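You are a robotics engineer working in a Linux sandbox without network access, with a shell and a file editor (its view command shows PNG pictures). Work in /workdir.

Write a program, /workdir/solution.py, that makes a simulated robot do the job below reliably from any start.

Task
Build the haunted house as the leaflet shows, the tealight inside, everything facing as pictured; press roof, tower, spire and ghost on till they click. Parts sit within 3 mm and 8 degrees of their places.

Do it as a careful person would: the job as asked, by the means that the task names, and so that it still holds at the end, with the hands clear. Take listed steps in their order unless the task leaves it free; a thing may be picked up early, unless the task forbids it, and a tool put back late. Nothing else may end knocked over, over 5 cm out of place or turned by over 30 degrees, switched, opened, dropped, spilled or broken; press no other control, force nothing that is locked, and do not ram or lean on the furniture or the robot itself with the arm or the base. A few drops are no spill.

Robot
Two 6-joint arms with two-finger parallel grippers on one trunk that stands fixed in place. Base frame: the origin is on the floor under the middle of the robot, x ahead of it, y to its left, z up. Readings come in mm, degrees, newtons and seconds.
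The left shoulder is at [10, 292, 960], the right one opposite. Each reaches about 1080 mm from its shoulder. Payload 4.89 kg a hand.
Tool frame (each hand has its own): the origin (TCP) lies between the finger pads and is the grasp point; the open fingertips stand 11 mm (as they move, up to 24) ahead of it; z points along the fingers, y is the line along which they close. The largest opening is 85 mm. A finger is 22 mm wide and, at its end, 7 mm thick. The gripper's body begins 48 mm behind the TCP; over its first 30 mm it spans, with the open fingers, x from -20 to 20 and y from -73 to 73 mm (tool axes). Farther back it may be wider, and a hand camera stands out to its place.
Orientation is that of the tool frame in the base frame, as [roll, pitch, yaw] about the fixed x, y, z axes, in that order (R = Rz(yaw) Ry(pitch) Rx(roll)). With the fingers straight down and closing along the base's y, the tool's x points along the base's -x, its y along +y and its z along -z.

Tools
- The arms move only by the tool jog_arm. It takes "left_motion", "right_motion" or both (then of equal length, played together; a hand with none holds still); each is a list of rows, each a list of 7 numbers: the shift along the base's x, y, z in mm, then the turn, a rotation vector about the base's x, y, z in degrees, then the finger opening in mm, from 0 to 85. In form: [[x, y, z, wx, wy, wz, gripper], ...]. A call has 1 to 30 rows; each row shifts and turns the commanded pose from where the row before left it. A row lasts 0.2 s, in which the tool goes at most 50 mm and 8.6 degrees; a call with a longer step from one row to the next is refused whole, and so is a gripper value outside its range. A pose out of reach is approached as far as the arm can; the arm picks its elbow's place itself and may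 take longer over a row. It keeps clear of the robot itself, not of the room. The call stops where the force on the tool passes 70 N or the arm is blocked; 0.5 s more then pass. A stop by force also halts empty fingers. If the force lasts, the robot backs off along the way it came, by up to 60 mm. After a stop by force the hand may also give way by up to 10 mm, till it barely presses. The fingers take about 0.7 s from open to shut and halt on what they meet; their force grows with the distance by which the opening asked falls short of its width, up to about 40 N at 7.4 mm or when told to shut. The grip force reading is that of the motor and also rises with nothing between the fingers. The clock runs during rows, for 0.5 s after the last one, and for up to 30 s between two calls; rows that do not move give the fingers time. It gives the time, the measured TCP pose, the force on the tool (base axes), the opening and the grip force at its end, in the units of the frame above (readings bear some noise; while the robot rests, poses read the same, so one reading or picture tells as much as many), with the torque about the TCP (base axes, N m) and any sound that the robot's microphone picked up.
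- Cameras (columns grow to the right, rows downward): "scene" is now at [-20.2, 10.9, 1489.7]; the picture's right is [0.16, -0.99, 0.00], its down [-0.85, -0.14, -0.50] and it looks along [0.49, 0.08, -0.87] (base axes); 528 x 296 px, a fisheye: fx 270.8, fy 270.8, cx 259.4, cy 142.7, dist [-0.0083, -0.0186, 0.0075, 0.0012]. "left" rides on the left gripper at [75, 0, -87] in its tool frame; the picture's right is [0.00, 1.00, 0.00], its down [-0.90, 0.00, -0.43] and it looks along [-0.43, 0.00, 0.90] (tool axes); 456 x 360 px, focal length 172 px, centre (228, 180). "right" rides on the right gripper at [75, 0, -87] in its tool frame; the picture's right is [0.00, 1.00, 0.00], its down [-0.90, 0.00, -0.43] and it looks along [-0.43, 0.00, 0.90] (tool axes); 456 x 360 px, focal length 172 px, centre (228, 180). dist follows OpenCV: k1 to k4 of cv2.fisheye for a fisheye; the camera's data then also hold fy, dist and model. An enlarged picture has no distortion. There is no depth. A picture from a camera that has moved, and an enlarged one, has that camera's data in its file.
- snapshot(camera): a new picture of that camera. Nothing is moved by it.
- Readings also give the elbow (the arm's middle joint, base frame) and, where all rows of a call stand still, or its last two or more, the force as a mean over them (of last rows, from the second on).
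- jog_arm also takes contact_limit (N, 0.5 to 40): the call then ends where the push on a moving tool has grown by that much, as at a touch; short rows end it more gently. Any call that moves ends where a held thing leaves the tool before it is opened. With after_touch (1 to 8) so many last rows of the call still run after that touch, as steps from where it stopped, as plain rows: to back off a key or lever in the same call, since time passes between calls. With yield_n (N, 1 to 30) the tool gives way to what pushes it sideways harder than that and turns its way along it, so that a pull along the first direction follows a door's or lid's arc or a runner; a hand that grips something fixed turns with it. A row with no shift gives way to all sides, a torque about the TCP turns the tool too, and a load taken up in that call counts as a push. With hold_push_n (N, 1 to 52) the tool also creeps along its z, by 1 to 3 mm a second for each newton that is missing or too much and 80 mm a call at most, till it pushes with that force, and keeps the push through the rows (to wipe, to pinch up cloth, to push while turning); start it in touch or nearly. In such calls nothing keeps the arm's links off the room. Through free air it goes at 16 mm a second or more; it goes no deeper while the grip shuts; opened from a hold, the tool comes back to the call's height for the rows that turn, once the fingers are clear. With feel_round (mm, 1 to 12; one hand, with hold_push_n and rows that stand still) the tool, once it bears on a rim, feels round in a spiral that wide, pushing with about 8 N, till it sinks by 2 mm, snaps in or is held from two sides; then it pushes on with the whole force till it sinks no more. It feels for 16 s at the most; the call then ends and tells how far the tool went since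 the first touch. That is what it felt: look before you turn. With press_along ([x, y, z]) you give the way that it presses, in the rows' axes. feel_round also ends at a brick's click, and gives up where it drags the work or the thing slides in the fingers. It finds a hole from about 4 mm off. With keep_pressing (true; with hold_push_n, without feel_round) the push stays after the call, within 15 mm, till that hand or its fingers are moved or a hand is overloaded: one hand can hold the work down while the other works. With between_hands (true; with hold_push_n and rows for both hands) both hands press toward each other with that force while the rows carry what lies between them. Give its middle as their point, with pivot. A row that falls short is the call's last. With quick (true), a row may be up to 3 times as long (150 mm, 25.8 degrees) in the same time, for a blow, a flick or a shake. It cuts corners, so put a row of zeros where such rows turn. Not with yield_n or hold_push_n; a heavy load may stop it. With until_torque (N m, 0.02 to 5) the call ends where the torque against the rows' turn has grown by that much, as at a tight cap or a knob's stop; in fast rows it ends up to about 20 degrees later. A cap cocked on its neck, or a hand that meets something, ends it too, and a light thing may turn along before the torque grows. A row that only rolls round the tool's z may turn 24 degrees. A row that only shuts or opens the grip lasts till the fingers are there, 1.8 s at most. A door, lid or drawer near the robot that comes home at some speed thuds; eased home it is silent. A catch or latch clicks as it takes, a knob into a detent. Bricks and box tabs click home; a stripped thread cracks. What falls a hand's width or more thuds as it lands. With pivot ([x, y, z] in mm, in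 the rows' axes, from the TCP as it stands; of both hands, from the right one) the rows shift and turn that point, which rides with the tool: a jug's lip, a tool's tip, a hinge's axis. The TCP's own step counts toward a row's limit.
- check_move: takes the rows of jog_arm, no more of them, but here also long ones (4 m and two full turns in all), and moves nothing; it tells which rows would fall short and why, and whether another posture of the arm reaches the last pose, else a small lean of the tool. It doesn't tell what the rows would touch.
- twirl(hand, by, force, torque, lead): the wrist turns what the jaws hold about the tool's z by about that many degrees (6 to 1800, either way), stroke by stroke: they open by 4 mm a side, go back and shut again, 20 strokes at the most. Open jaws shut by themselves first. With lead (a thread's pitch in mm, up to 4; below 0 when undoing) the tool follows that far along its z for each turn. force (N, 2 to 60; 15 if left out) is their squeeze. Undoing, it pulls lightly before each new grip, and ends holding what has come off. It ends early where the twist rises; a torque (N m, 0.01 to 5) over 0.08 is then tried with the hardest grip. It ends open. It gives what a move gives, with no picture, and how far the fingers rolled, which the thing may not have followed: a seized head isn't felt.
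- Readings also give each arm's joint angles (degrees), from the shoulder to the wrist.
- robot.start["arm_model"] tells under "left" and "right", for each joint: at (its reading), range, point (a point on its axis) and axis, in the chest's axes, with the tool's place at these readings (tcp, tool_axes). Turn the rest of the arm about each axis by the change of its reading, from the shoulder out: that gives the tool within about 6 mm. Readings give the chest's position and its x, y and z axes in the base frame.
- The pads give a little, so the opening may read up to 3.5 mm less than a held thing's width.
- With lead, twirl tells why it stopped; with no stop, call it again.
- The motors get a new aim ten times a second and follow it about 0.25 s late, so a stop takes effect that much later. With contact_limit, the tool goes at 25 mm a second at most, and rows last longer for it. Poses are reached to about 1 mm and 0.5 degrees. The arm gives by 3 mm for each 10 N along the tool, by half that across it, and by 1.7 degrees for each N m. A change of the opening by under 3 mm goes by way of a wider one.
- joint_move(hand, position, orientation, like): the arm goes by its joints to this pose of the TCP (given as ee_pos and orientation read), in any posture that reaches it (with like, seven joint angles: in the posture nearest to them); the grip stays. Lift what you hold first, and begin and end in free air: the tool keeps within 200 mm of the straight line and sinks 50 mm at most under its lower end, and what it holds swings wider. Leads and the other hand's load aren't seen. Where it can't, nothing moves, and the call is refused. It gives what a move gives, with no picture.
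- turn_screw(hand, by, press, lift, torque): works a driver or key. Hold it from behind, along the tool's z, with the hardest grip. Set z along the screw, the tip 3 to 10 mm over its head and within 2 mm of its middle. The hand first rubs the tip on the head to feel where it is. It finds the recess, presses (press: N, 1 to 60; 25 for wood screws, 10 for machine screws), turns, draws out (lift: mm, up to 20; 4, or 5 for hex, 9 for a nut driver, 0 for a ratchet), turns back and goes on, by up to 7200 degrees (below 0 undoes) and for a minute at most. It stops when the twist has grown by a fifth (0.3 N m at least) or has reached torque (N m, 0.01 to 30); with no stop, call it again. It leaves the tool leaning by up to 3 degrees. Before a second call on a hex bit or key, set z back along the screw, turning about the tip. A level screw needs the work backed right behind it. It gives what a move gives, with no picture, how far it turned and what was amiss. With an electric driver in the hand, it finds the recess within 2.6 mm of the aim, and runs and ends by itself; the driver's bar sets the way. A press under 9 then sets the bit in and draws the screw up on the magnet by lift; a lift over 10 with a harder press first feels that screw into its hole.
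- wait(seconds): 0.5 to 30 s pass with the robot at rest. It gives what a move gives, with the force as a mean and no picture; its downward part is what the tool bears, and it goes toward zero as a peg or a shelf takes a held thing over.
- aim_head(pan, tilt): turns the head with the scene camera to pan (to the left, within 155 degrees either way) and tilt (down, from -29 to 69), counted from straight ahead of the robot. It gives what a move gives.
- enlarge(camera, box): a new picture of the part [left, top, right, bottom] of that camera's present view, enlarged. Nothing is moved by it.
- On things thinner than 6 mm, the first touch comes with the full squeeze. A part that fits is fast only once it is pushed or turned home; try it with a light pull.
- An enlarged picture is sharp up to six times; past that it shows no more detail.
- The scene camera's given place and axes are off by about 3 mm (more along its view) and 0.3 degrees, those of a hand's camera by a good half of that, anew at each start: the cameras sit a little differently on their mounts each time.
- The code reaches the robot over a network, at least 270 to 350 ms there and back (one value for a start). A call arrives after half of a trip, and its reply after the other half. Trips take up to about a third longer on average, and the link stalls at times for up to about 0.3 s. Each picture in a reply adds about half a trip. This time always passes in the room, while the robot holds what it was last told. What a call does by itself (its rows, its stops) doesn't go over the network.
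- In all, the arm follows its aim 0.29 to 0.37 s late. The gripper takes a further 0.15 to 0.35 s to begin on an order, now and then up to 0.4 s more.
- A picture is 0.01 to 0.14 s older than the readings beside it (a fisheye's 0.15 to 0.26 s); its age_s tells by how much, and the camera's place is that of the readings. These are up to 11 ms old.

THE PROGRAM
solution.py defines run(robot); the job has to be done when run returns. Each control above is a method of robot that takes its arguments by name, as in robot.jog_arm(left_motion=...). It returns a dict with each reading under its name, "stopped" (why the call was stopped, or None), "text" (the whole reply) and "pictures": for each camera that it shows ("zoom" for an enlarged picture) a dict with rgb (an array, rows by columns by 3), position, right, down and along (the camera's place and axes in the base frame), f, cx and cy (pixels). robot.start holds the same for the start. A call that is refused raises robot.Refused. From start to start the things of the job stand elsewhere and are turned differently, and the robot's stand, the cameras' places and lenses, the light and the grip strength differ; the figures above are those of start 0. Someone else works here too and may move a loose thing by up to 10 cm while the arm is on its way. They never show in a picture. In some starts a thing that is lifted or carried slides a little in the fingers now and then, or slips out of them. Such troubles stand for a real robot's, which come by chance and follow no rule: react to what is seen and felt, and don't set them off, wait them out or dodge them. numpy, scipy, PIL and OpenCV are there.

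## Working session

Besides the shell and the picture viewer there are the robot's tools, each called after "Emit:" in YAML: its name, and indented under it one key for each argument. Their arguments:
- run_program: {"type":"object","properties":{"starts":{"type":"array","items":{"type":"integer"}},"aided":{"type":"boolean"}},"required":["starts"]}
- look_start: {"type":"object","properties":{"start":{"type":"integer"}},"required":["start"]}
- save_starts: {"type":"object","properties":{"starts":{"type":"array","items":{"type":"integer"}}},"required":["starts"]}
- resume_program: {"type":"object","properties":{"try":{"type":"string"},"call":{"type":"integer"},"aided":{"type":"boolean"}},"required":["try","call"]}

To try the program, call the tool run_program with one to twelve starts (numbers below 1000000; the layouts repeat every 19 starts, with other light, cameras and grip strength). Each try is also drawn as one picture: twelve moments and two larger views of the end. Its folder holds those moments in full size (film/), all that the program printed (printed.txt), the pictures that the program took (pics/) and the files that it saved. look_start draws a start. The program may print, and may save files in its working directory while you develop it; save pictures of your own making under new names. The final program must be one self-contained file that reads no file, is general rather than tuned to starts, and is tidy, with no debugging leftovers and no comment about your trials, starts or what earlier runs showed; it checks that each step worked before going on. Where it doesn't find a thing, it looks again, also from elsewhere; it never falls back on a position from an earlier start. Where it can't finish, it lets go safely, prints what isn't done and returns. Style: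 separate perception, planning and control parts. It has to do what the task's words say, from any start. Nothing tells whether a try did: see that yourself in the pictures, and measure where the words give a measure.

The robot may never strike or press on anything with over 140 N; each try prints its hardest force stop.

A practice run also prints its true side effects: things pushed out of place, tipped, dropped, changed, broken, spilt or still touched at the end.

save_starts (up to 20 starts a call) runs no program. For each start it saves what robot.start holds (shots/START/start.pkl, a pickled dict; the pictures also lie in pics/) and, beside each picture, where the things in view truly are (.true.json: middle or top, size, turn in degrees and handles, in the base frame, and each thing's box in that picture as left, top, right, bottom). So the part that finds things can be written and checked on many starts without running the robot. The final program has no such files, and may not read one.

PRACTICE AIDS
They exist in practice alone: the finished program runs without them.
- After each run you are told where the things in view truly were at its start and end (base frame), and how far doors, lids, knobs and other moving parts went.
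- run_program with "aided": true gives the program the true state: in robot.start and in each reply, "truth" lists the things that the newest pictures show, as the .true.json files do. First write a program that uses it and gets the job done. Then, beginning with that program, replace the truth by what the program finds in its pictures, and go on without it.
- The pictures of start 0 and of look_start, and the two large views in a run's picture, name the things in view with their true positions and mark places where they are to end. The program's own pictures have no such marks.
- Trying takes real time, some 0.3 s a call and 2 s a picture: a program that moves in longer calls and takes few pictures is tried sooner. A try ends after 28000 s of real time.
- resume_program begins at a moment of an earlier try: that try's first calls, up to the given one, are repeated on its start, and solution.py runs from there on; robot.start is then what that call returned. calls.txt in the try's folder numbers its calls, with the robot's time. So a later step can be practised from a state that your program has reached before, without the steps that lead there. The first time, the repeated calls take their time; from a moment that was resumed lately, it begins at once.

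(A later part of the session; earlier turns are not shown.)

```bash
cd /workdir && cat src/c_colour.py
```

```text
# Log red/green and log blue/green of each hue under white light, and the log brightness of the grounds.
HUES = {"mat": (0.05, -0.26), "wood": (0.26, -0.39), "blue": (-0.32, 0.15), "neutral": (0.13, -0.10),
        "purple": (0.38, 0.40), "orange": (0.62, -0.72), "yellow": (0.25, -0.85)}
GROUNDS = {"mat": 0.0, "wood": -0.1, "blue": -0.44, "burnt": -0.2}
TABLE_HEIGHT = 740.0            # that of a usual table, as a first guess
COLOURS = [None, "grey", "black", "white", "purple", "orange", "yellow", "wood"]


def burnt_out(image):
    """The large areas that are too bright for the camera."""
    bright = (image[..., :2].max(-1) > 243) & (image[..., 1] > 215)
    _, labels, sizes, _ = cv2.connectedComponentsWithStats(bright.astype(np.uint8))
    large = (labels > 0) & (sizes[labels, cv2.CC_STAT_AREA] > 0.06 * image.any(-1).sum())
    return cv2.dilate(large.astype(np.uint8), np.ones((3, 3))) > 0


def chroma_of(colours):
    return np.log((colours[..., [0, 2]] + 2) / (colours[..., 1:2] + 2))


def colour_cast(colours):
    """The shift of hues under which the well-exposed colours are most like the table's common ones."""
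    colours = colours[(colours[:, 1] > 50) & (colours.max(1) < 235)]
    counts = np.histogram2d(*chroma_of(colours).T, bins=np.arange(-1.005, 1.01, 0.01))[0]
    density = np.sqrt(cv2.GaussianBlur(counts, (0, 0), 3))
    casts = np.array(list(itertools.product(range(-25, 26), repeat=2)))
    scores = sum(density[tuple((casts + np.round(100 + 100 * np.array(HUES[name])).astype(int)).T)]
                 for name in ("mat", "wood", "blue", "neutral"))
    return casts[scores.argmax()] / 100


def hues_of(image, cast):
    """A mask for each hue and for what is burnt out, and each pixel's log brightness against the ground around it."""
    logs, burnt, chroma = np.log(image + 2), burnt_out(image), chroma_of(image) - np.float32(cast)
    table = np.array(list(HUES.values()), np.float32)

    def nearest(shift):
        return np.where(image.any(-1) & ~burnt, norm(chroma[..., None, :] - shift - table, axis=-1).argmin(-1), -1)

    numbers = nearest(0)
    if np.sum(numbers == 0) > 0.05 * np.sum(numbers >= 0):
        numbers = nearest(np.clip(np.median(chroma[numbers == 0], axis=0) - table[0], -0.06, 0.06))
    hues = {name: numbers == i for i, name in enumerate(HUES)} | {"burnt": burnt}
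    light = logs[..., 1] - sum(offset * hues[name] for name, offset in GROUNDS.items())
    ground = (sum(hues[name] for name in GROUNDS) * (light > np.percentile(light, 90) - 1.0)).astype(np.float32)
    size = (image.shape[1] // 4 | 1,) * 2
    near = cv2.blur(ground, size)
    overall = (light * ground).sum() / ground.sum() if ground.any() else np.percentile(light, 80)
    return hues, logs[..., 1] - (cv2.blur((light * ground).astype(np.float32), size) + 0.02 * overall) / (near + 0.02)


class Bench:
    """The work table: a green mat on it, a blue one to its left, the room's wall to its right, the leaflet behind."""

    MAT = np.array([370.0, 460.0])
    TO_FRONT, TO_WALL, TO_BLUE, TO_LEFT = 212.0, 348.0, 260.0, 400.0        # from the mat's middle
    CELL = 4.0

    def __init__(self, middle):
        """The middle is where the search for the mat begins; like the height, it is measured before use."""
        self.height, self.clutter = TABLE_HEIGHT, []
        self.cast = np.zeros(2)     # how the light and the camera shift its hues
        self.place(middle)

    def place(self, middle):
        self.middle = np.array(middle)
        self.leaflet = frame(self.middle[0] + self.MAT[0] / 2 + 15, self.middle[1], self.height)

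    def fixtures(self):
        """The wall and the leaflet, which leans back from its foot."""
        wall = box_shape((-1500, 1500), (-self.TO_WALL - 50, -self.TO_WALL), (-100, 1500))
        leaflet = Shape().solid(np.r_[corners((0, 300), (-350, 450), (0,)), corners((170, 300), (-350, 450), (270,))])
        return [Thing("wall", frame(*self.middle, self.height), wall), Thing("leaflet", self.leaflet, leaflet)]

    def on_mat(self, points):
        return np.all(np.abs(points[..., :2] - self.middle) < self.MAT / 2 - 3, axis=-1)

    def in_reach(self, points):
        """Which points lie in the part of the table where the kit's parts may be."""
        x, y = np.moveaxis(points[..., :2] - self.middle, -1, 0)
        before_leaflet = (points - self.leaflet[:3, 3]) @ self.leaflet[:3, 0] < np.where(y > 270, -70, 0)
        return (x > -self.TO_FRONT) & (y > -self.TO_WALL - 60) & (y < self.TO_LEFT) & before_leaflet

    def plan(self, views, known=()):
        """A grid of points on the table, and their colours in the steepest views; black where none shows them."""
        steps = np.arange(-140, 141) * self.CELL
        grid = np.stack(np.meshgrid(self.middle[0] + steps, self.middle[1] + steps, self.height, indexing="ij"), -1)
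        grid = grid[:, :, 0]
        image, steepest = np.zeros(grid.shape, np.float32), np.zeros(grid.shape[:2])
        for view in views:
            pixels = view.pixels(grid)
            column, row = np.moveaxis(pixels.round().astype(int).clip(0, np.array(view.rgb.shape[1::-1]) - 1), -1, 0)
            free = cv2.dilate(cover(view, view.occluders + list(known)), np.ones((9, 9))) == 0
            steep = unit(view.eye - grid)[..., 2] * view.shows(pixels) * free[row, column]
            image[steep > steepest] = view.image[row, column][steep > steepest]
            steepest = np.maximum(steep, steepest)
        return grid, image

    def find_mat(self, views):
        """Sets the bench where the views show both mats with wood around them; tells whether they show enough."""
        grid, image = self.plan(views)
        self.cast = colour_cast(image[self.in_reach(grid)])
        hues = hues_of(image, self.cast)[0]
        x, y = np.moveaxis(grid[..., :2] - self.middle, -1, 0)
        table, green = (np.abs(x) < self.TO_FRONT) & (y > 60 - self.TO_WALL), self.on_mat(grid)
        blue = (np.abs(x) < self.MAT[0] / 2 - 3) & (y > self.TO_BLUE)
        pattern = {"blue": 2.0 * blue - table, "mat": 2.0 * green - table, "wood": table - 2.0 * (green | blue),
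                   "burnt": 0.3 * table - 1.3 * blue}
        votes = [cv2.filter2D(hues[name].astype(float), -1, weights, borderType=cv2.BORDER_CONSTANT)
                 for name, weights in pattern.items()]
        total = sum(votes) * (votes[0] > 500)
        if total.max() * self.CELL ** 2 < 0.35 * self.MAT.prod():
            return False
        self.place(grid.reshape(-1, 3)[total.argmax(), :2])
        return True

    def find_leaflet(self, views):
        """Its foot is the line behind the mat where wood gives way to paper."""
        grid, image = self.plan(views)
        maps = hues_of(image, self.cast)[0]
        votes = maps["neutral"].astype(float) - maps["wood"] - maps["mat"]
        near = np.abs(grid - self.leaflet[:3, 3]) < (150, 200, 1)
        points, votes = grid[near.all(-1)], votes[near.all(-1)]

        def contrast(foot):
            behind = (points - foot[:3, 3]) @ foot[:3, 0]
            return votes @ (np.sign(behind) * (np.abs(behind) < 16))

        feet = [self.leaflet @ frame(x, yaw=yaw) for x in range(-12, 120, 4) for yaw in range(-12, 13, 2)]
        foot = max(feet, key=contrast)
        if contrast(foot) > 150:
            self.leaflet = foot @ frame(-3)

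    def find_clutter(self, views, known):
        """The other kit's things on the blue mat, each taken to be as high as it is long."""
        grid, image = self.plan(views, known)
        maps = hues_of(image, self.cast)[0]
        blue = cv2.morphologyEx((maps["blue"] & self.in_reach(grid)).astype(np.uint8), cv2.MORPH_OPEN, np.ones((2, 2)))
        self.clutter = []
        if blue.any():
            x, y, width, height = cv2.boundingRect(blue)
            other = np.zeros_like(blue)
            other[y + 2:y + height - 2, x + 2:x + width] = 1
            other &= np.any([mask for name, mask in maps.items() if name != "blue"], axis=0)
            count, labels = cv2.connectedComponents(cv2.morphologyEx(other, cv2.MORPH_OPEN, np.ones((3, 3))))
            for points in (grid[labels == i] for i in range(1, count)):
                top = min(78.0, np.ptp(points, axis=0).max())
                self.clutter.append(Thing("clutter", np.eye(4), Shape().solid(np.r_[points, points + [0, 0, top]])))


def paint(canvas, view, shape, pose, shrink=1.0, corner=(0, 0)):
    for points, colour in shape.coloured(apply(inv(pose), view.eye)):
        pixels = (view.pixels(apply(pose, points)) + 0.5) * shrink - 0.5 - corner
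        hull = cv2.convexHull((8 * pixels.clip(-1e4, 1e4)).astype(np.int32))
        cv2.fillConvexPoly(canvas, hull, 1 + COLOURS.index(colour), cv2.LINE_8, 3)


def cover(view, things, shrink=1.0):
    """The things as the view would show them: for each pixel 1 + the number of its colour, else 0."""
    canvas = np.zeros(np.round(np.array(view.rgb.shape[:2]) * shrink).astype(int), np.uint8)
    for thing in sorted(things, key=lambda thing: (thing.name not in ("base", "rack"), -norm(thing.middle - view.eye))):
        paint(canvas, view, thing.shape, thing.pose, shrink)
    return canvas


class Evidence:
    """How each pixel of a view speaks for (1) or against (-1) each colour, known things set aside."""

    def __init__(self, view, bench, known=(), detail=1.2):
        self.view = view
        self.shrink = min(1.0, detail / view.scale(view.at_height(np.array(view.rgb.shape[1::-1]) / 2, bench.height)))
        hidden = cv2.dilate(cover(view, view.occluders[-1:] + bench.clutter, self.shrink), np.ones((5, 5))) > 0
        expected = cover(view, known, self.shrink)
        hues, light = hues_of(cv2.resize(view.image, hidden.shape[::-1], interpolation=cv2.INTER_AREA), bench.cast)
        self.pixels = (np.indices(hidden.shape)[::-1].transpose(1, 2, 0) + 0.5) / self.shrink - 0.5
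        ground = view.at_height(self.pixels, bench.height)
        hidden |= ~bench.in_reach(ground)
        neutral, burnt, wood = hues["neutral"], hues["burnt"], hues["wood"] & bench.on_mat(ground)
        plate = expected == 1 + COLOURS.index("grey")
        palest_grey = max(-0.1, np.median(light[plate]) + 0.25) if plate.any() else -0.1
        in_glare = ~burnt & (cv2.blur(burnt.astype(np.float32), (19, 19)) > 0.55)       # all that a white part leaves
        masks = [np.ones_like(hidden), neutral & (light > -0.8) & (light < palest_grey),
                 neutral & (light < -0.6) | (light < -0.95) & ~hues["purple"] & ~hues["blue"] & ~hues["orange"],
                 neutral & (light > -0.55) | in_glare & (expected == 0), hues["purple"], hues["orange"] | wood,
                 hues["yellow"] | hues["orange"] | wood, wood]
        explained = burnt.copy()
        for number, mask in enumerate(masks, 1):
            explained |= mask & (cv2.dilate((expected == number).astype(np.uint8), np.ones((5, 5))) > 0)
        against = np.where(explained & ~plate, -0.1, -1.0)
        weights = [np.where(mask & ~explained, 1.0, against) * ~hidden for mask in masks]
        self.weights = np.pad(np.array([0 * against] + weights, np.float32), ((0, 0), (1, 1), (1, 1)))

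    def window(self, shape, pose, border=1):
        """The shape painted on a small canvas, and the rows and columns of the weights under it."""
        pixels = self.view.pixels(apply(pose, shape.vertices())).clip(-500, 1000) * self.shrink
        low, high = pixels.min(0).astype(int) - border - 1, pixels.max(0).astype(int) + border + 2
        canvas = np.zeros((high - low)[::-1], np.uint8)
        paint(canvas, self.view, shape, pose, self.shrink, low)
        columns, rows = (np.arange(a + 1, b + 1).clip(0, size - 1)
                         for a, b, size in zip(low, high, self.weights.shape[:0:-1]))
        return canvas, rows[:, None], columns

    def score(self, shape, pose):
        return self.weights[self.window(shape, pose)].sum()

    def match(self, thing):
        """1 if the thing fills its outline and its colour ends there; 0 or less if it isn't there."""
        canvas, rows, columns = self.window(thing.shape, thing.pose, 8)
        inside = (canvas > 0).astype(np.uint8)
        rim = cv2.dilate(inside, np.ones((13, 13))) > cv2.dilate(inside, np.ones((3, 3)))
        beyond = self.weights[1 + COLOURS.index(thing.kind.colour), rows, columns][rim] > 0
        return (self.weights[canvas, rows, columns].sum() - beyond.sum()) / max(1, inside.sum())

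    def spots(self, thing, height, count=3):
        """Points at that height where the view has a blot of the thing's colour and size, with its strength."""
        colour = np.maximum(self.weights[1 + COLOURS.index(thing.kind.colour), 1:-1, 1:-1], 0)
        middle = self.view.at_height(self.pixels[len(colour) // 2, colour.shape[1] // 2], height)
        radius = 0.6 * thing.radius * self.view.scale(middle) * self.shrink
        share, found = cv2.GaussianBlur(colour, (0, 0), 0.6 * radius) - cv2.GaussianBlur(colour, (0, 0), 2 * radius), []
        while len(found) < count and share.max() > 0.03:
            row, column = np.unravel_index(share.argmax(), share.shape)
            found.append((share.max(), self.view.at_height(self.pixels[row, column], height)))
            cv2.circle(share, (int(column), int(row)), int(2 * radius), 0, -1)
        return found


def climb(evidences, thing, free, step):
    """Shifts and turns the thing in the free directions till its colours meet the pictures' best."""
    def score(pose):
        return sum(evidence.score(thing.shape, pose) for evidence in evidences)

    pose, best = thing.pose, score(thing.pose)
    while step > 0.4:
        before = best
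        for axis, sign in itertools.product(free, (1, -1)):
            move = np.eye(6)[axis] * sign * (step if axis < 3 else np.degrees(1.3 * step / thing.radius))
            pivot = frame(*apply(pose, thing.centre))
            moved = pivot @ twist(move) @ inv(pivot) @ pose
            if (value := score(moved)) > best:
                pose, best = moved, value
        if best == before:
            step /= 2
    return best, thing.at(pose)


def ranked(evidences, guesses, free, step, tries):
    """The most promising guesses, each improved as far as it goes, the best first."""
    guesses = sorted(guesses, key=lambda thing: -sum(e.score(thing.shape, thing.pose) for e in evidences))
    climbs = (climb(evidences, thing, free, step) for thing in guesses[:tries])
    return [thing for _, thing in sorted(climbs, key=lambda found: -found[0])]


def find_standing(evidences, thing, foot):
    """The thing, upright with its foot at that height, where it best meets a view; and how well."""
    found = [(-1.0, thing)]
    free = (0, 1, 5) if thing.kind.spin > 15 else (0, 1)
    yaws = np.arange(0, thing.kind.spin if thing.name != "ghost" else 1, 15)
    for evidence in evidences:
        spots = evidence.spots(thing, foot + 0.5 * thing.centre[2])
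        for _, (x, y, _) in (spot for spot in spots if spot[0] > 0.4 * spots[0][0]):
            guesses = [thing.at(frame(x, y, foot, yaw) @ frame(*-thing.centre[:2])) for yaw in yaws]
            best = ranked([evidence], guesses, free, thing.radius / 6, 1 + len(yaws) // 5)[0]
            found.append((evidence.match(best), best))
    return max(found, key=lambda pair: pair[0])


def find_lying(evidences, thing, foot):
    """The likeliest poses of the thing in any attitude, from close views that look at it from different sides."""
    spots = [(evidence.view.eye, spot[1]) for evidence in evidences for spot in evidence.spots(thing, foot, 1)]
    if len(spots) < 2:
        return []
    across = [np.eye(3) - np.outer(unit(spot - eye), unit(spot - eye)) for eye, spot in spots]
    middle = np.linalg.solve(sum(across), sum(plane @ eye for plane, (eye, _) in zip(across, spots)))
    spins = np.arange(0, thing.kind.spin if thing.name != "ghost" else 1, 22.5)
    turns = [frame(yaw=yaw) @ turn(x=tilt) @ frame(yaw=spin) for tilt in np.arange(0, 181, 22.5) for spin in spins
             for yaw in np.linspace(0, 360, max(1, round(18 * np.sin(np.radians(tilt)))), endpoint=False)]
    bulk = thing.shape.skin(4.0).mean(0)
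    guesses = [thing.at(frame(*middle) @ turned @ frame(*-bulk)) for turned in turns]
    found = ranked(evidences, guesses, range(6), thing.radius / 8, 20)
    rolls = [twist(np.r_[bulk, roll]) @ frame(*-bulk) for roll in Rotation.create_group("O").as_rotvec(degrees=True)]
    found = ranked(evidences, [thing.at(found[0].pose @ roll) for roll in rolls] + found[1:10], range(6), 3, 33)
    distinct = []
    for one in found:
        if all(one.offset(other.pose)[2] > 20 or norm(one.middle - other.middle) > 10 for other in distinct):
            distinct.append(one)
    return distinct[:4]


def find_rack(evidences, height):
    """The rack and the walls that stand in it, or None. All views have to agree on its ends."""
    parts = [Thing("rack", np.eye(4), RACK)] + [Thing(name, pose) for name, pose in RACK_WALLS]
    whole = merged("window wall", parts, np.eye(4))
    whole.kind = whole.kind._replace(spin=360)
    whole = find_standing(evidences, whole, height + 3)[1]
    guesses = [whole.at(whole.pose @ frame(0, RACK_PITCH * (shift + 3 * flip), 0, 180 * flip))
               for shift in range(-2, 3) for flip in (0, 1)]
    whole = ranked(evidences, guesses, (0, 1, 5), 4, 3)[0]
    rack, *walls = (part.at(whole.pose @ part.pose) for part in parts)
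    seen = np.median([max(evidence.match(wall) for evidence in evidences) for wall in walls]) > 0.1
    return [rack, *walls] if seen else None


def best_turn(thing, measure):
    """What measure gives for the thing. The ghost is tried in several turns: its hem's outline changes with them."""
    turns = np.array([0, -10, 10, -20, 20] if thing.name == "ghost" else [0])
    found = [measure(thing.pose @ frame(yaw=yaw)) for yaw in turns]
    return found[np.argmax([share for _, share in found] - 0.003 * np.abs(turns))]


def measure_resting(view, thing, off=8.0):
    """The pose of a thing that may have shifted and turned on its support, and the share of edges seen."""
    upright_round = thing.name in ROUND and tilt_of(thing.pose) < 5
    turned = min(26.0, np.degrees(off / norm((thing.vertices - thing.middle)[:, :2], axis=1).max()))
    ranges = (off, off, 0, 0, 0, 0 if upright_round else turned)
    spread = (3, 3, 0, 0, 0, 0 if upright_round and thing.name != "ghost" else 3)

    def measure(pose):
        pose = sweep(view, thing.shape, pose, frame(*thing.middle), ranges, max(0.8, off / 8))
        return fit([view], thing.shape, pose, spread, frame(*apply(pose, thing.centre)))

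    return best_turn(thing, measure)


def measure_held(view, thing, pads):
    """The pose of a thing that may have slid between the pads (given as a frame), and the share of edges seen.

    The simplest reading wins unless another is clearly better: no slide, then one up or down, then any slide.
    """
    firm, upright, free = (0.3, 0.6, 0.3, 0.3, 0.4, 0.7), (0.6, 0.6, 1.5, 0.3, 1.5, 0.7), (2, 0.6, 2, 0.3, 3, 0.7)
    slid = sweep(view, thing.shape, thing.pose, pads, (12, 0, 12, 0, 20, 0), 1.0)
    guesses = [(thing.pose, firm, 0.0), (slid, free, 0.17)]
    for rise in (3, -4, -8, -12):
        pose = sweep(view, thing.shape, raised(thing.pose, rise), pads, (0, 0, 2, 0, 3, 0), 0.5)
        guesses.append((pose, upright, 0.07))
    readings = [(fit([view], thing.shape, pose, spread, pads), doubt) for pose, spread, doubt in guesses]
    return max(readings, key=lambda reading: reading[0][1] - reading[1])[0]


def measure_anywhere(views, thing, resting):
    """Refines a rough pose from several views; a resting thing stays upright at its height."""
    def refine(start, spread):
        return best_turn(start, lambda pose: fit(views, thing.shape, pose, spread, frame(*start.middle),
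                                                 reaches=(2.5, 2, 1.5, 1, 0.7, 0.6)))

    slanted = thing.pose, 0.0
    if not resting:
        slanted = refine(thing, (3, 3, 3, 6, 6, 6))
        if tilt_of(slanted[0]) > 7:
            return slanted
        thing = thing.at(frame(*apply(slanted[0], thing.centre), yaw_of(slanted[0])) @ frame(*-thing.centre))
    upright = refine(thing.at(measure_resting(views[0], thing, 3)[0]), (3, 3, 0 if resting else 2, 0, 0, 5))
    return slanted if slanted[1] > upright[1] + 0.1 else upright


def locate(views, thing, point, scene):
    """How a part stands or lies near the point, going by both its colours and its edges; None if it isn't there."""
    evidences = [Evidence(view, scene.bench, scene.things(), 36 / thing.radius) for view in views]
    standing, options = find_standing(evidences, thing, scene.bench.height)[1], []
    for found in [standing] * (standing is not thing) + find_lying(evidences, thing, point[2]):
        pose, share = measure_anywhere(views, found, found is standing)
        match = np.mean([evidence.match(thing.at(pose)) for evidence in evidences])
        if share > 0.45 and match > 0.1 and scene.allows(thing.at(pose)):
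            options.append((share + match + 0.1 * (found is standing), pose))
    return max(options, key=lambda option: option[0])[1] if options else None


def is_there(view, thing):
    pose, share = fit([view], thing.shape, thing.pose, (1.5, 1.5, 1, 1, 1, 2), frame(*thing.middle))
    return share > 0.5 and thing.at(pose).sits(thing.pose)


def face_votes(evidence, ghost):
    """The ghost's hem looks alike in seven turns: for each, the dark area (mm2) where its face would be."""
    black = 1 + COLOURS.index("black")
    votes = []
    for k in range(7):
        canvas, rows, columns = evidence.window(ghost.shape, ghost.pose @ frame(yaw=k * 360 / 7))
        votes.append(np.sum((canvas == black) & (evidence.weights[black, rows, columns] > 0)))
    return np.array(votes) / (evidence.view.scale(ghost.middle) * evidence.shrink) ** 2


class Scene:
    """What is known of the things on the table."""

    def __init__(self, bench):
        self.bench = bench
        self.base = self.rack = None
        self.loose = []         # parts yet to be fitted whose places are known
        self.lost = []          # parts that have to be looked for
        self.seated = {}        # the fitted parts, by the number of their step

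    def open_steps(self):
        return [step for step in range(len(LEAFLET)) if step not in self.seated]

    def house(self):
        return [self.base, *self.seated.values()] if self.base else []

    def place_house(self, pose):
        self.base.pose = pose
        for step, thing in self.seated.items():
            thing.pose = pose @ LEAFLET[step][1]

    def seat(self, thing, step):
        self.loose.remove(thing)
        self.seated[step] = thing
        self.place_house(self.base.pose)

    def things(self, without=None):
        return [thing for thing in self.house() + [self.rack] + self.loose if thing and thing is not without]

    def obstacles(self, without=None):
        return self.things(without) + self.bench.clutter + self.bench.fixtures()

    def lose(self, thing):
        self.seated = {step: part for step, part in self.seated.items() if part is not thing}
        if thing in self.loose:
            self.loose.remove(thing)
        if thing not in self.lost:
            self.lost.append(thing)

    def settle(self, thing, pose):
        """Notes where a part lies."""
        thing.pose = pose
        if thing in self.lost:
            self.lost.remove(thing)
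        if thing not in self.loose:
            self.loose.append(thing)

    def allows(self, thing):
        """Whether a part can be there: resting on something, and not within the table or another thing."""
        others, above = self.things(thing), thing.vertices[:, 2].min() - self.bench.height
        resting = min(above, room_around(apply(thing.pose, thing.shape.skin(6.0)), others)) < 6
        return resting and above > -5 and room_around(np.r_[thing.vertices, thing.middle[None]], others) > -4.5
```

```bash
cd /workdir && cat src/d_plan.py
```

```text
# ======================================================================================
# Planning
# ======================================================================================


class Reach:
    """Where an arm's links lie for a pose of its tool."""

    def __init__(self, start, side):
        model = start["arm_model"][side]
        joints = np.array(model["point"]) + start["chest position"]
        tcp, along = np.add(model["tcp"], start["chest position"]), np.array(model["tool_axes"][2])
        sideways = np.array(model["axis"][1])
        self.shoulder = joints[0]
        self.upper_arm, self.forearm = (norm(np.cross(joints[b] - joints[a], sideways)) for a, b in ((1, 3), (3, 4)))
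        self.offset, self.wrist_offset = ((joints[5] - joints[i]) @ sideways for i in (0, 4))
        self.hand_length = (tcp - joints[5]) @ along
        self.wrist_link = norm(tcp - self.hand_length * along - joints[5])

    def bearing(self, tool):
        """The direction of the plane in which the arm folds."""
        x, y, _ = apply(tool, [0, 0, -self.hand_length]) - self.shoulder
        return np.degrees(np.arctan2(y, x) - np.arcsin(np.clip(self.offset / np.hypot(x, y), -1, 1)))

    def split(self, tool):
        """The tool's position, its lean as a rotation vector, and its heading within the wrist's range."""
        lean = unit(np.cross([0, 0, -1], tool[:3, 2])) * tilt_of(tool @ DOWN)
        bearing = self.bearing(tool)
        return np.r_[tool[:3, 3], lean[:2], bearing + wrap(yaw_of(turn(*-lean) @ tool @ DOWN) - bearing)]

    def between(self, start, goal, fractions):
        a, b = self.split(start), self.split(goal)
        return [tool_pose(*(a + t * (b - a))) for t in fractions]

    def length(self, start, goal, shift, angle):
        """How many steps of that shift and angle the way takes."""
        change = self.split(goal) - self.split(start)
        return max(norm(change[:3]) / shift, (norm(change[3:5]) + abs(change[5])) / angle)

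    def effort(self, tool):
        """Grows as the tool leans and as the wrist turns away from the middle of its range."""
        return tilt_of(tool @ DOWN) / 10 + (abs(self.split(tool)[5] - self.bearing(tool)) / 120) ** 2

    def links(self, tool):
        """Middles and radii of balls that cover wrist and forearm; None if the pose is out of reach."""
        out, sideways, up = frame(yaw=self.bearing(tool))[:3, :3].T
        along = tool[:3, 2]
        wrist = apply(tool, [0, 0, -self.hand_length])
        link = unit(np.cross(along, sideways))
        knuckle = wrist - self.wrist_link * link
        end = knuckle - self.wrist_offset * sideways
        ahead, above = (end - self.shoulder) @ out, (end - self.shoulder) @ up
        span = np.hypot(ahead, above)
        roll = np.degrees(np.arccos(np.clip(-link @ tool[:3, 0], -1, 1)))
        if np.hypot(ahead, 0.7 * above) < 160 or span > 0.975 * (self.upper_arm + self.forearm) or roll > 165:
            return None
        rise = np.arctan2(above, ahead) + np.arccos((span ** 2 + self.upper_arm ** 2 - self.forearm ** 2)
                                                    / (2 * span * self.upper_arm))
        elbow = self.shoulder + self.upper_arm * (np.cos(rise) * out + np.sin(rise) * up)
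        if along @ sideways < -0.8 or link @ unit(end - elbow) < -0.57:      # the wrist would fold onto the forearm
            return None
        middles = np.r_[np.linspace(end - 26 * sideways, knuckle + 15 * sideways, 5), np.linspace(end, elbow, 9),
                        np.linspace(knuckle - 15 * link, wrist + 15 * link, 4),
                        np.linspace(wrist - 20 * along, wrist + 90 * along, 4)]
        return middles, np.r_[np.full(5, 43), np.linspace(45, 60, 9), np.full(8, 43)]


def tool_pose(x, y, z, lean_x=0.0, lean_y=0.0, heading=0.0):
    return frame(x, y, z) @ turn(lean_x, lean_y) @ frame(yaw=heading) @ DOWN


Grasp = namedtuple("Grasp", "tool width opening")
Plan = namedtuple("Plan", "grasp goal final", defaults=[False])     # final: the goal is the part's seat


class Planner:
    """Chooses grasps, places, viewpoints and ways that keep hand and arm off everything else."""

    FINAL_LEAN, MOST_LEAN = 21, 66
    PITCHES = (0, 10, -10, 20, -20, 30, -30, 38, -38, 45, -45, 55, -55, 65, -65)
    PAD_SPOTS = ((0, 3), (7, 5), (-7, 5), (9, 2.5), (-9, 2.5), (10, 1.2), (-10, 1.2))   # across, and back from the tip

    def __init__(self, reach, scene):
        self.reach, self.scene = reach, scene

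    def clearance(self, tool, opening, obstacles, load=np.zeros((0, 3)), floor=0.3):
        links = self.reach.links(tool)
        points = apply(tool, np.r_[hand_points(round(opening)), load])
        if links is None or points[:, 2].min() < self.scene.bench.height + floor:
            return -np.inf
        return room_around(points, obstacles, most=room_around(links[0], obstacles, links[1] + 8))

    def crowding(self, grasp, obstacles):
        """A cost for how near the hand comes to other things on its way down to a grasp."""
        least = self.clearance(grasp.tool, grasp.width, obstacles, floor=0.2)
        for height in (0, 30, 70):
            if least > 0.2:
                least = min(least, self.clearance(raised(grasp.tool, height), grasp.opening, obstacles, floor=0.2))
        stretched = self.reach.links(raised(grasp.tool, 170)) is None
        return np.inf if least <= 0.2 else 4 * max(0, 1 - least / 10) ** 2 + 4 * max(0, 3 - least) + 5 * stretched

    def grasps(self, thing, most_lean):
        """Ways to grip the thing as it lies, with a cost each, the cheapest first."""
        pose, found = thing.pose, []
        if thing.name in ROUND and tilt_of(pose) > 20:
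            level = pose[:3, :3].T @ np.cross(pose[:3, 2], [0, 0, 1])
            pose = pose @ frame(yaw=np.degrees(np.arctan2(level[1], level[0])))
        for pinch in thing.kind.pinches:
            for sign, pitch in itertools.product((1, -1), self.PITCHES):
                across = sign * pose[:3, :3] @ pinch.axis
                along = unit(across[2] * across - [0, 0, 1])
                tool = frame(*apply(pose, pinch.centre))
                tool[:3, :3] = np.c_[np.cross(across, along), across, along]
                if abs(across[2]) > 0.9 or tilt_of((tool := tool @ turn(y=pitch)) @ DOWN) > most_lean:
                    continue
                cost = self.reach.effort(tool) + pinch.cost
                for rank, (x, back) in enumerate(((0, pinch.depth),) + self.PAD_SPOTS):
                    shifted = tool @ frame(-x, 0, back - fingertip(pinch.width))
                    for tight, spare in enumerate((17, 9)):
                        grasp = Grasp(shifted, pinch.width, min(OPEN, pinch.width + spare))
                        found.append((cost + 0.8 * ((rank + 1) // 2) + 2 * tight, grasp))
        return sorted(found, key=lambda pair: pair[0])

    def fits_round(self, grasp, thing):
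        """Whether nothing but the pads meets the thing."""
        return all(room_around(apply(raised(grasp.tool, height), hand_points(round(opening))), [thing]) > least
                   for opening, height, least in ((grasp.width + 3, 0, 0.1), (grasp.opening, 0, 1.5),
                                                  (grasp.opening, 15, 1.5)))

    def best_plan(self, thing, grasps, goal_groups, most_lean, loaded):
        """The cheapest pair of a grasp and a goal. The goals of a group differ only in place and yaw."""
        obstacles, best, least, known = self.scene.obstacles(thing), None, np.inf, {}

        def crowding_at(grasp, tool):
            key = (*tool.round(2).flat, grasp.opening)
            if key not in known:
                known[key] = self.crowding(grasp._replace(tool=tool), obstacles)
            return known[key]

        for cost, grasp in grasps:
            if cost + goal_groups[0][0] >= least:
                break
            hold, at_start = inv(thing.pose) @ grasp.tool, None
            for goal_cost, goals in goal_groups:
                tips = [[x, y * grasp.width, fingertip(grasp.width)] for x in (-11, 11) for y in (-0.5, 0.5)]
                lowest = min(apply(tool, tips)[:, 2].min() for tool in (grasp.tool, goals[0] @ hold))
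                if (cost + goal_cost >= least or lowest < self.scene.bench.height + 0.2
                        or tilt_of(goals[0] @ hold @ DOWN) > most_lean):
                    continue
                if at_start is None:
                    at_start = 0 if loaded else crowding_at(grasp, grasp.tool)
                    if not loaded and np.isfinite(at_start) and not self.fits_round(grasp, thing):
                        at_start = np.inf
                if cost + at_start + goal_cost >= least:
                    continue
                for effort, _, goal in sorted((self.reach.effort(goal @ hold) + 0.02 * i, i, goal)
                                              for i, goal in enumerate(goals))[:40]:
                    total = cost + at_start + goal_cost + effort
                    if total < least:
                        total += crowding_at(grasp, goal @ hold)
                    if total < least:
                        best, least = Plan(grasp, goal), total
        return best

    def to_seat(self, thing, seat):
        """A plan that takes the part straight to its seat, or None.

        A wall that has to be held aslant is let go part of the way down its slots.
        """
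        goals = [self.scene.base.pose @ seat @ frame(yaw=spin) for spin in range(0, 360, thing.kind.spin)]
        grasps = self.grasps(thing, self.MOST_LEAN)
        straight = [(cost, grasp) for cost, grasp in grasps
                    if cost < MAKESHIFT and tilt_of(inv(thing.pose) @ grasp.tool @ DOWN) < self.FINAL_LEAN]
        plan = self.best_plan(thing, straight, [(0, goals)], self.FINAL_LEAN, False)
        if plan is None and "wall" in thing.name:
            groups = [(short / 10, [raised(goal, short) for goal in goals]) for short in (25, 35, 45)]
            plan = self.best_plan(thing, grasps, groups, self.MOST_LEAN, False)
        return plan and plan._replace(final=True)

    def free_spots(self, thing):
        """Places on the mat with room around them, the best first."""
        bench, things = self.scene.bench, self.scene.obstacles(thing)
        spots = [np.r_[bench.middle + offset, bench.height + 2]
                 for offset in itertools.product(range(-140, 141, 35), range(-140, 211, 35))]
        rooms = [min(room_around(spot[None], things, most=110), spot[0] - 340) for spot in spots]
        order = np.argsort([0.08 * norm(spot - thing.middle) - room for spot, room in zip(spots, rooms)])
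        chosen = []
        for i in order:
            if rooms[i] > thing.radius + 10 and all(norm(spots[i] - other) > 60 for other in chosen):
                chosen.append(spots[i])
        return chosen[:4]

    def to_mat(self, thing, grasp=None, may_lie=None):
        """A plan that sets the part on a free spot, upright or so that it rights itself, or None.

        With may_lie, a test for poses, the part may also be left lying in a pose that passes it.
        """
        spots, tilt, rights = self.free_spots(thing), tilt_of(thing.pose), thing.kind.rights
        righting = unit(np.cross(thing.pose[:3, 2], [0, 0, 1]))
        rests = {0, *(angle for angle in (rights, 90, tilt) if 5 < angle <= tilt and (may_lie or angle <= rights))}
        groups = []
        for rest in sorted(rests):
            turned = turn(*righting * (tilt - rest)) @ thing.pose
            turned[:3, 3] = 0
            x, y, _ = apply(turned, thing.centre)
            lying = frame(-x, -y, self.scene.bench.height - thing.at(turned).vertices[:, 2].min()) @ turned
            goals = [frame(*spot[:2], 0, yaw) @ lying for spot in spots for yaw in range(0, 360, 30)]
            if rights < rest < 135:
                goals = list(itertools.islice(filter(may_lie, goals), 8))
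            topples = rights == 0 and tilt > 45     # a thin part that is stood up by a leaning hand
            if goals:
                groups.append((35 * topples if rest == 0 else 8 + rest / 8 + 10 * (rest > rights), goals))
        groups.sort(key=lambda group: group[0])
        grasps = [(0, grasp)] if grasp else self.grasps(thing, self.MOST_LEAN)
        return self.best_plan(thing, grasps, groups, self.MOST_LEAN, bool(grasp)) if groups else None

    def plan(self, thing, seat):
        """A plan to the seat if one is given, else one that stands the part up, else one that prepares for either."""
        def onward(part):
            return seat is not None and self.to_seat(part, seat) or part.kind.rights and self.to_mat(part)

        return onward(thing) or self.to_mat(thing, may_lie=lambda goal: onward(thing.at(goal)))

    def hover(self, thing, grasp):
        """A pose over a grasp from which the camera sees the thing between the open fingers."""
        lowest = apply(grasp.tool, hand_points(round(OPEN)))[:, 2].min()
        first = max(thing.vertices[:, 2].max() + 22 - lowest, 45)
        poses = [raised(grasp.tool, first + extra) for extra in range(0, 150, 15)]
        return next((pose for pose in poses if self.clearance(pose, OPEN, self.scene.obstacles()) > 6), poses[0])

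    def viewpoint(self, start, point, distance, slant, avoid=(), gaze=20, headings=range(-150, 151, 30), target=None):
        """A tool pose whose camera sees the point from about slant off the vertical, not along the avoided rays.

        gaze is the angle by which the camera's ray is turned from the tool's axis towards the fingers.
        """
        ray = np.array([-np.sin(np.radians(gaze)), 0, np.cos(np.radians(gaze))])
        leans = [(0, 0)] + [tuple(lean[:2]) for size in (15, 30) for lean in ring(size, 0, 8)]
        options = []
        for lean, heading in itertools.product(leans, headings):
            turned = tool_pose(0, 0, 0, *lean, heading)
            tool = frame(*point) @ turned @ frame(*(-distance * ray - CAMERA_MOUNT[:3, 3]))
            sight = turned[:3, :3] @ ray
            alike = sum(max(0, 1 - norm(sight - other) / 0.65) for other in avoid)
            options.append((0.5 * self.reach.effort(tool) + abs(np.degrees(np.arccos(-sight[2])) - slant) / 8
                            + 10 * alike + 0.04 * self.reach.length(start, tool, 40, 8), len(options), tool))
        obstacles = self.scene.obstacles()
        for hiding in (self.scene.things(target), []):
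            for _, _, tool in sorted(options):
                eye = apply(tool, CAMERA_MOUNT[:3, 3])
                if (room_around(np.linspace(point, eye, 40)[3:], hiding) > 4
                        and self.clearance(tool, OPEN, obstacles, floor=25) > 12):
                    return tool
        return None

    def route(self, start, goal, opening, held=None):
        """Waypoints from above start to above goal, as low as the things between allow; None if there is no way."""
        obstacles = self.scene.obstacles(held)
        load = apply(inv(start) @ held.pose, held.shape.skin(8.0)) if held else np.zeros((0, 3))

        def room(pose, floor=1.0):
            return self.clearance(pose, opening, obstacles, load, floor)

        def clear(a, b, margin):
            fractions = sorted(np.linspace(0, 1, int(self.reach.length(a, b, 15, 6)) + 2), key=lambda t: abs(t - 0.5))
            return all(room(pose, margin) > margin for pose in self.reach.between(a, b, fractions))

        def towards_hub(pose, margin):
            ways = [raised(pose, rise) for rise in range(0, 280, 40)]
            margin = min(margin, max(map(room, ways)) - 1)
            return next((way for way in ways if clear(way, hub, margin)), None)

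        bench = self.scene.bench
        hub = tool_pose(np.clip(bench.middle[0], 560, 700), bench.middle[1] + 40, bench.height + 290)
        for margin in (12, 5, 1):
            for level in np.arange(min(start[2, 3], goal[2, 3]), max(bench.height + 330, start[2, 3] + 80), 20):
                a, b = (raised(pose, max(0, level - pose[2, 3])) for pose in (start, goal))
                if clear(a, b, margin):
                    return [a, b]
            a, b = towards_hub(start, margin), towards_hub(goal, margin)
            if a is not None and b is not None:
                return [a, hub, b]
        return None
```

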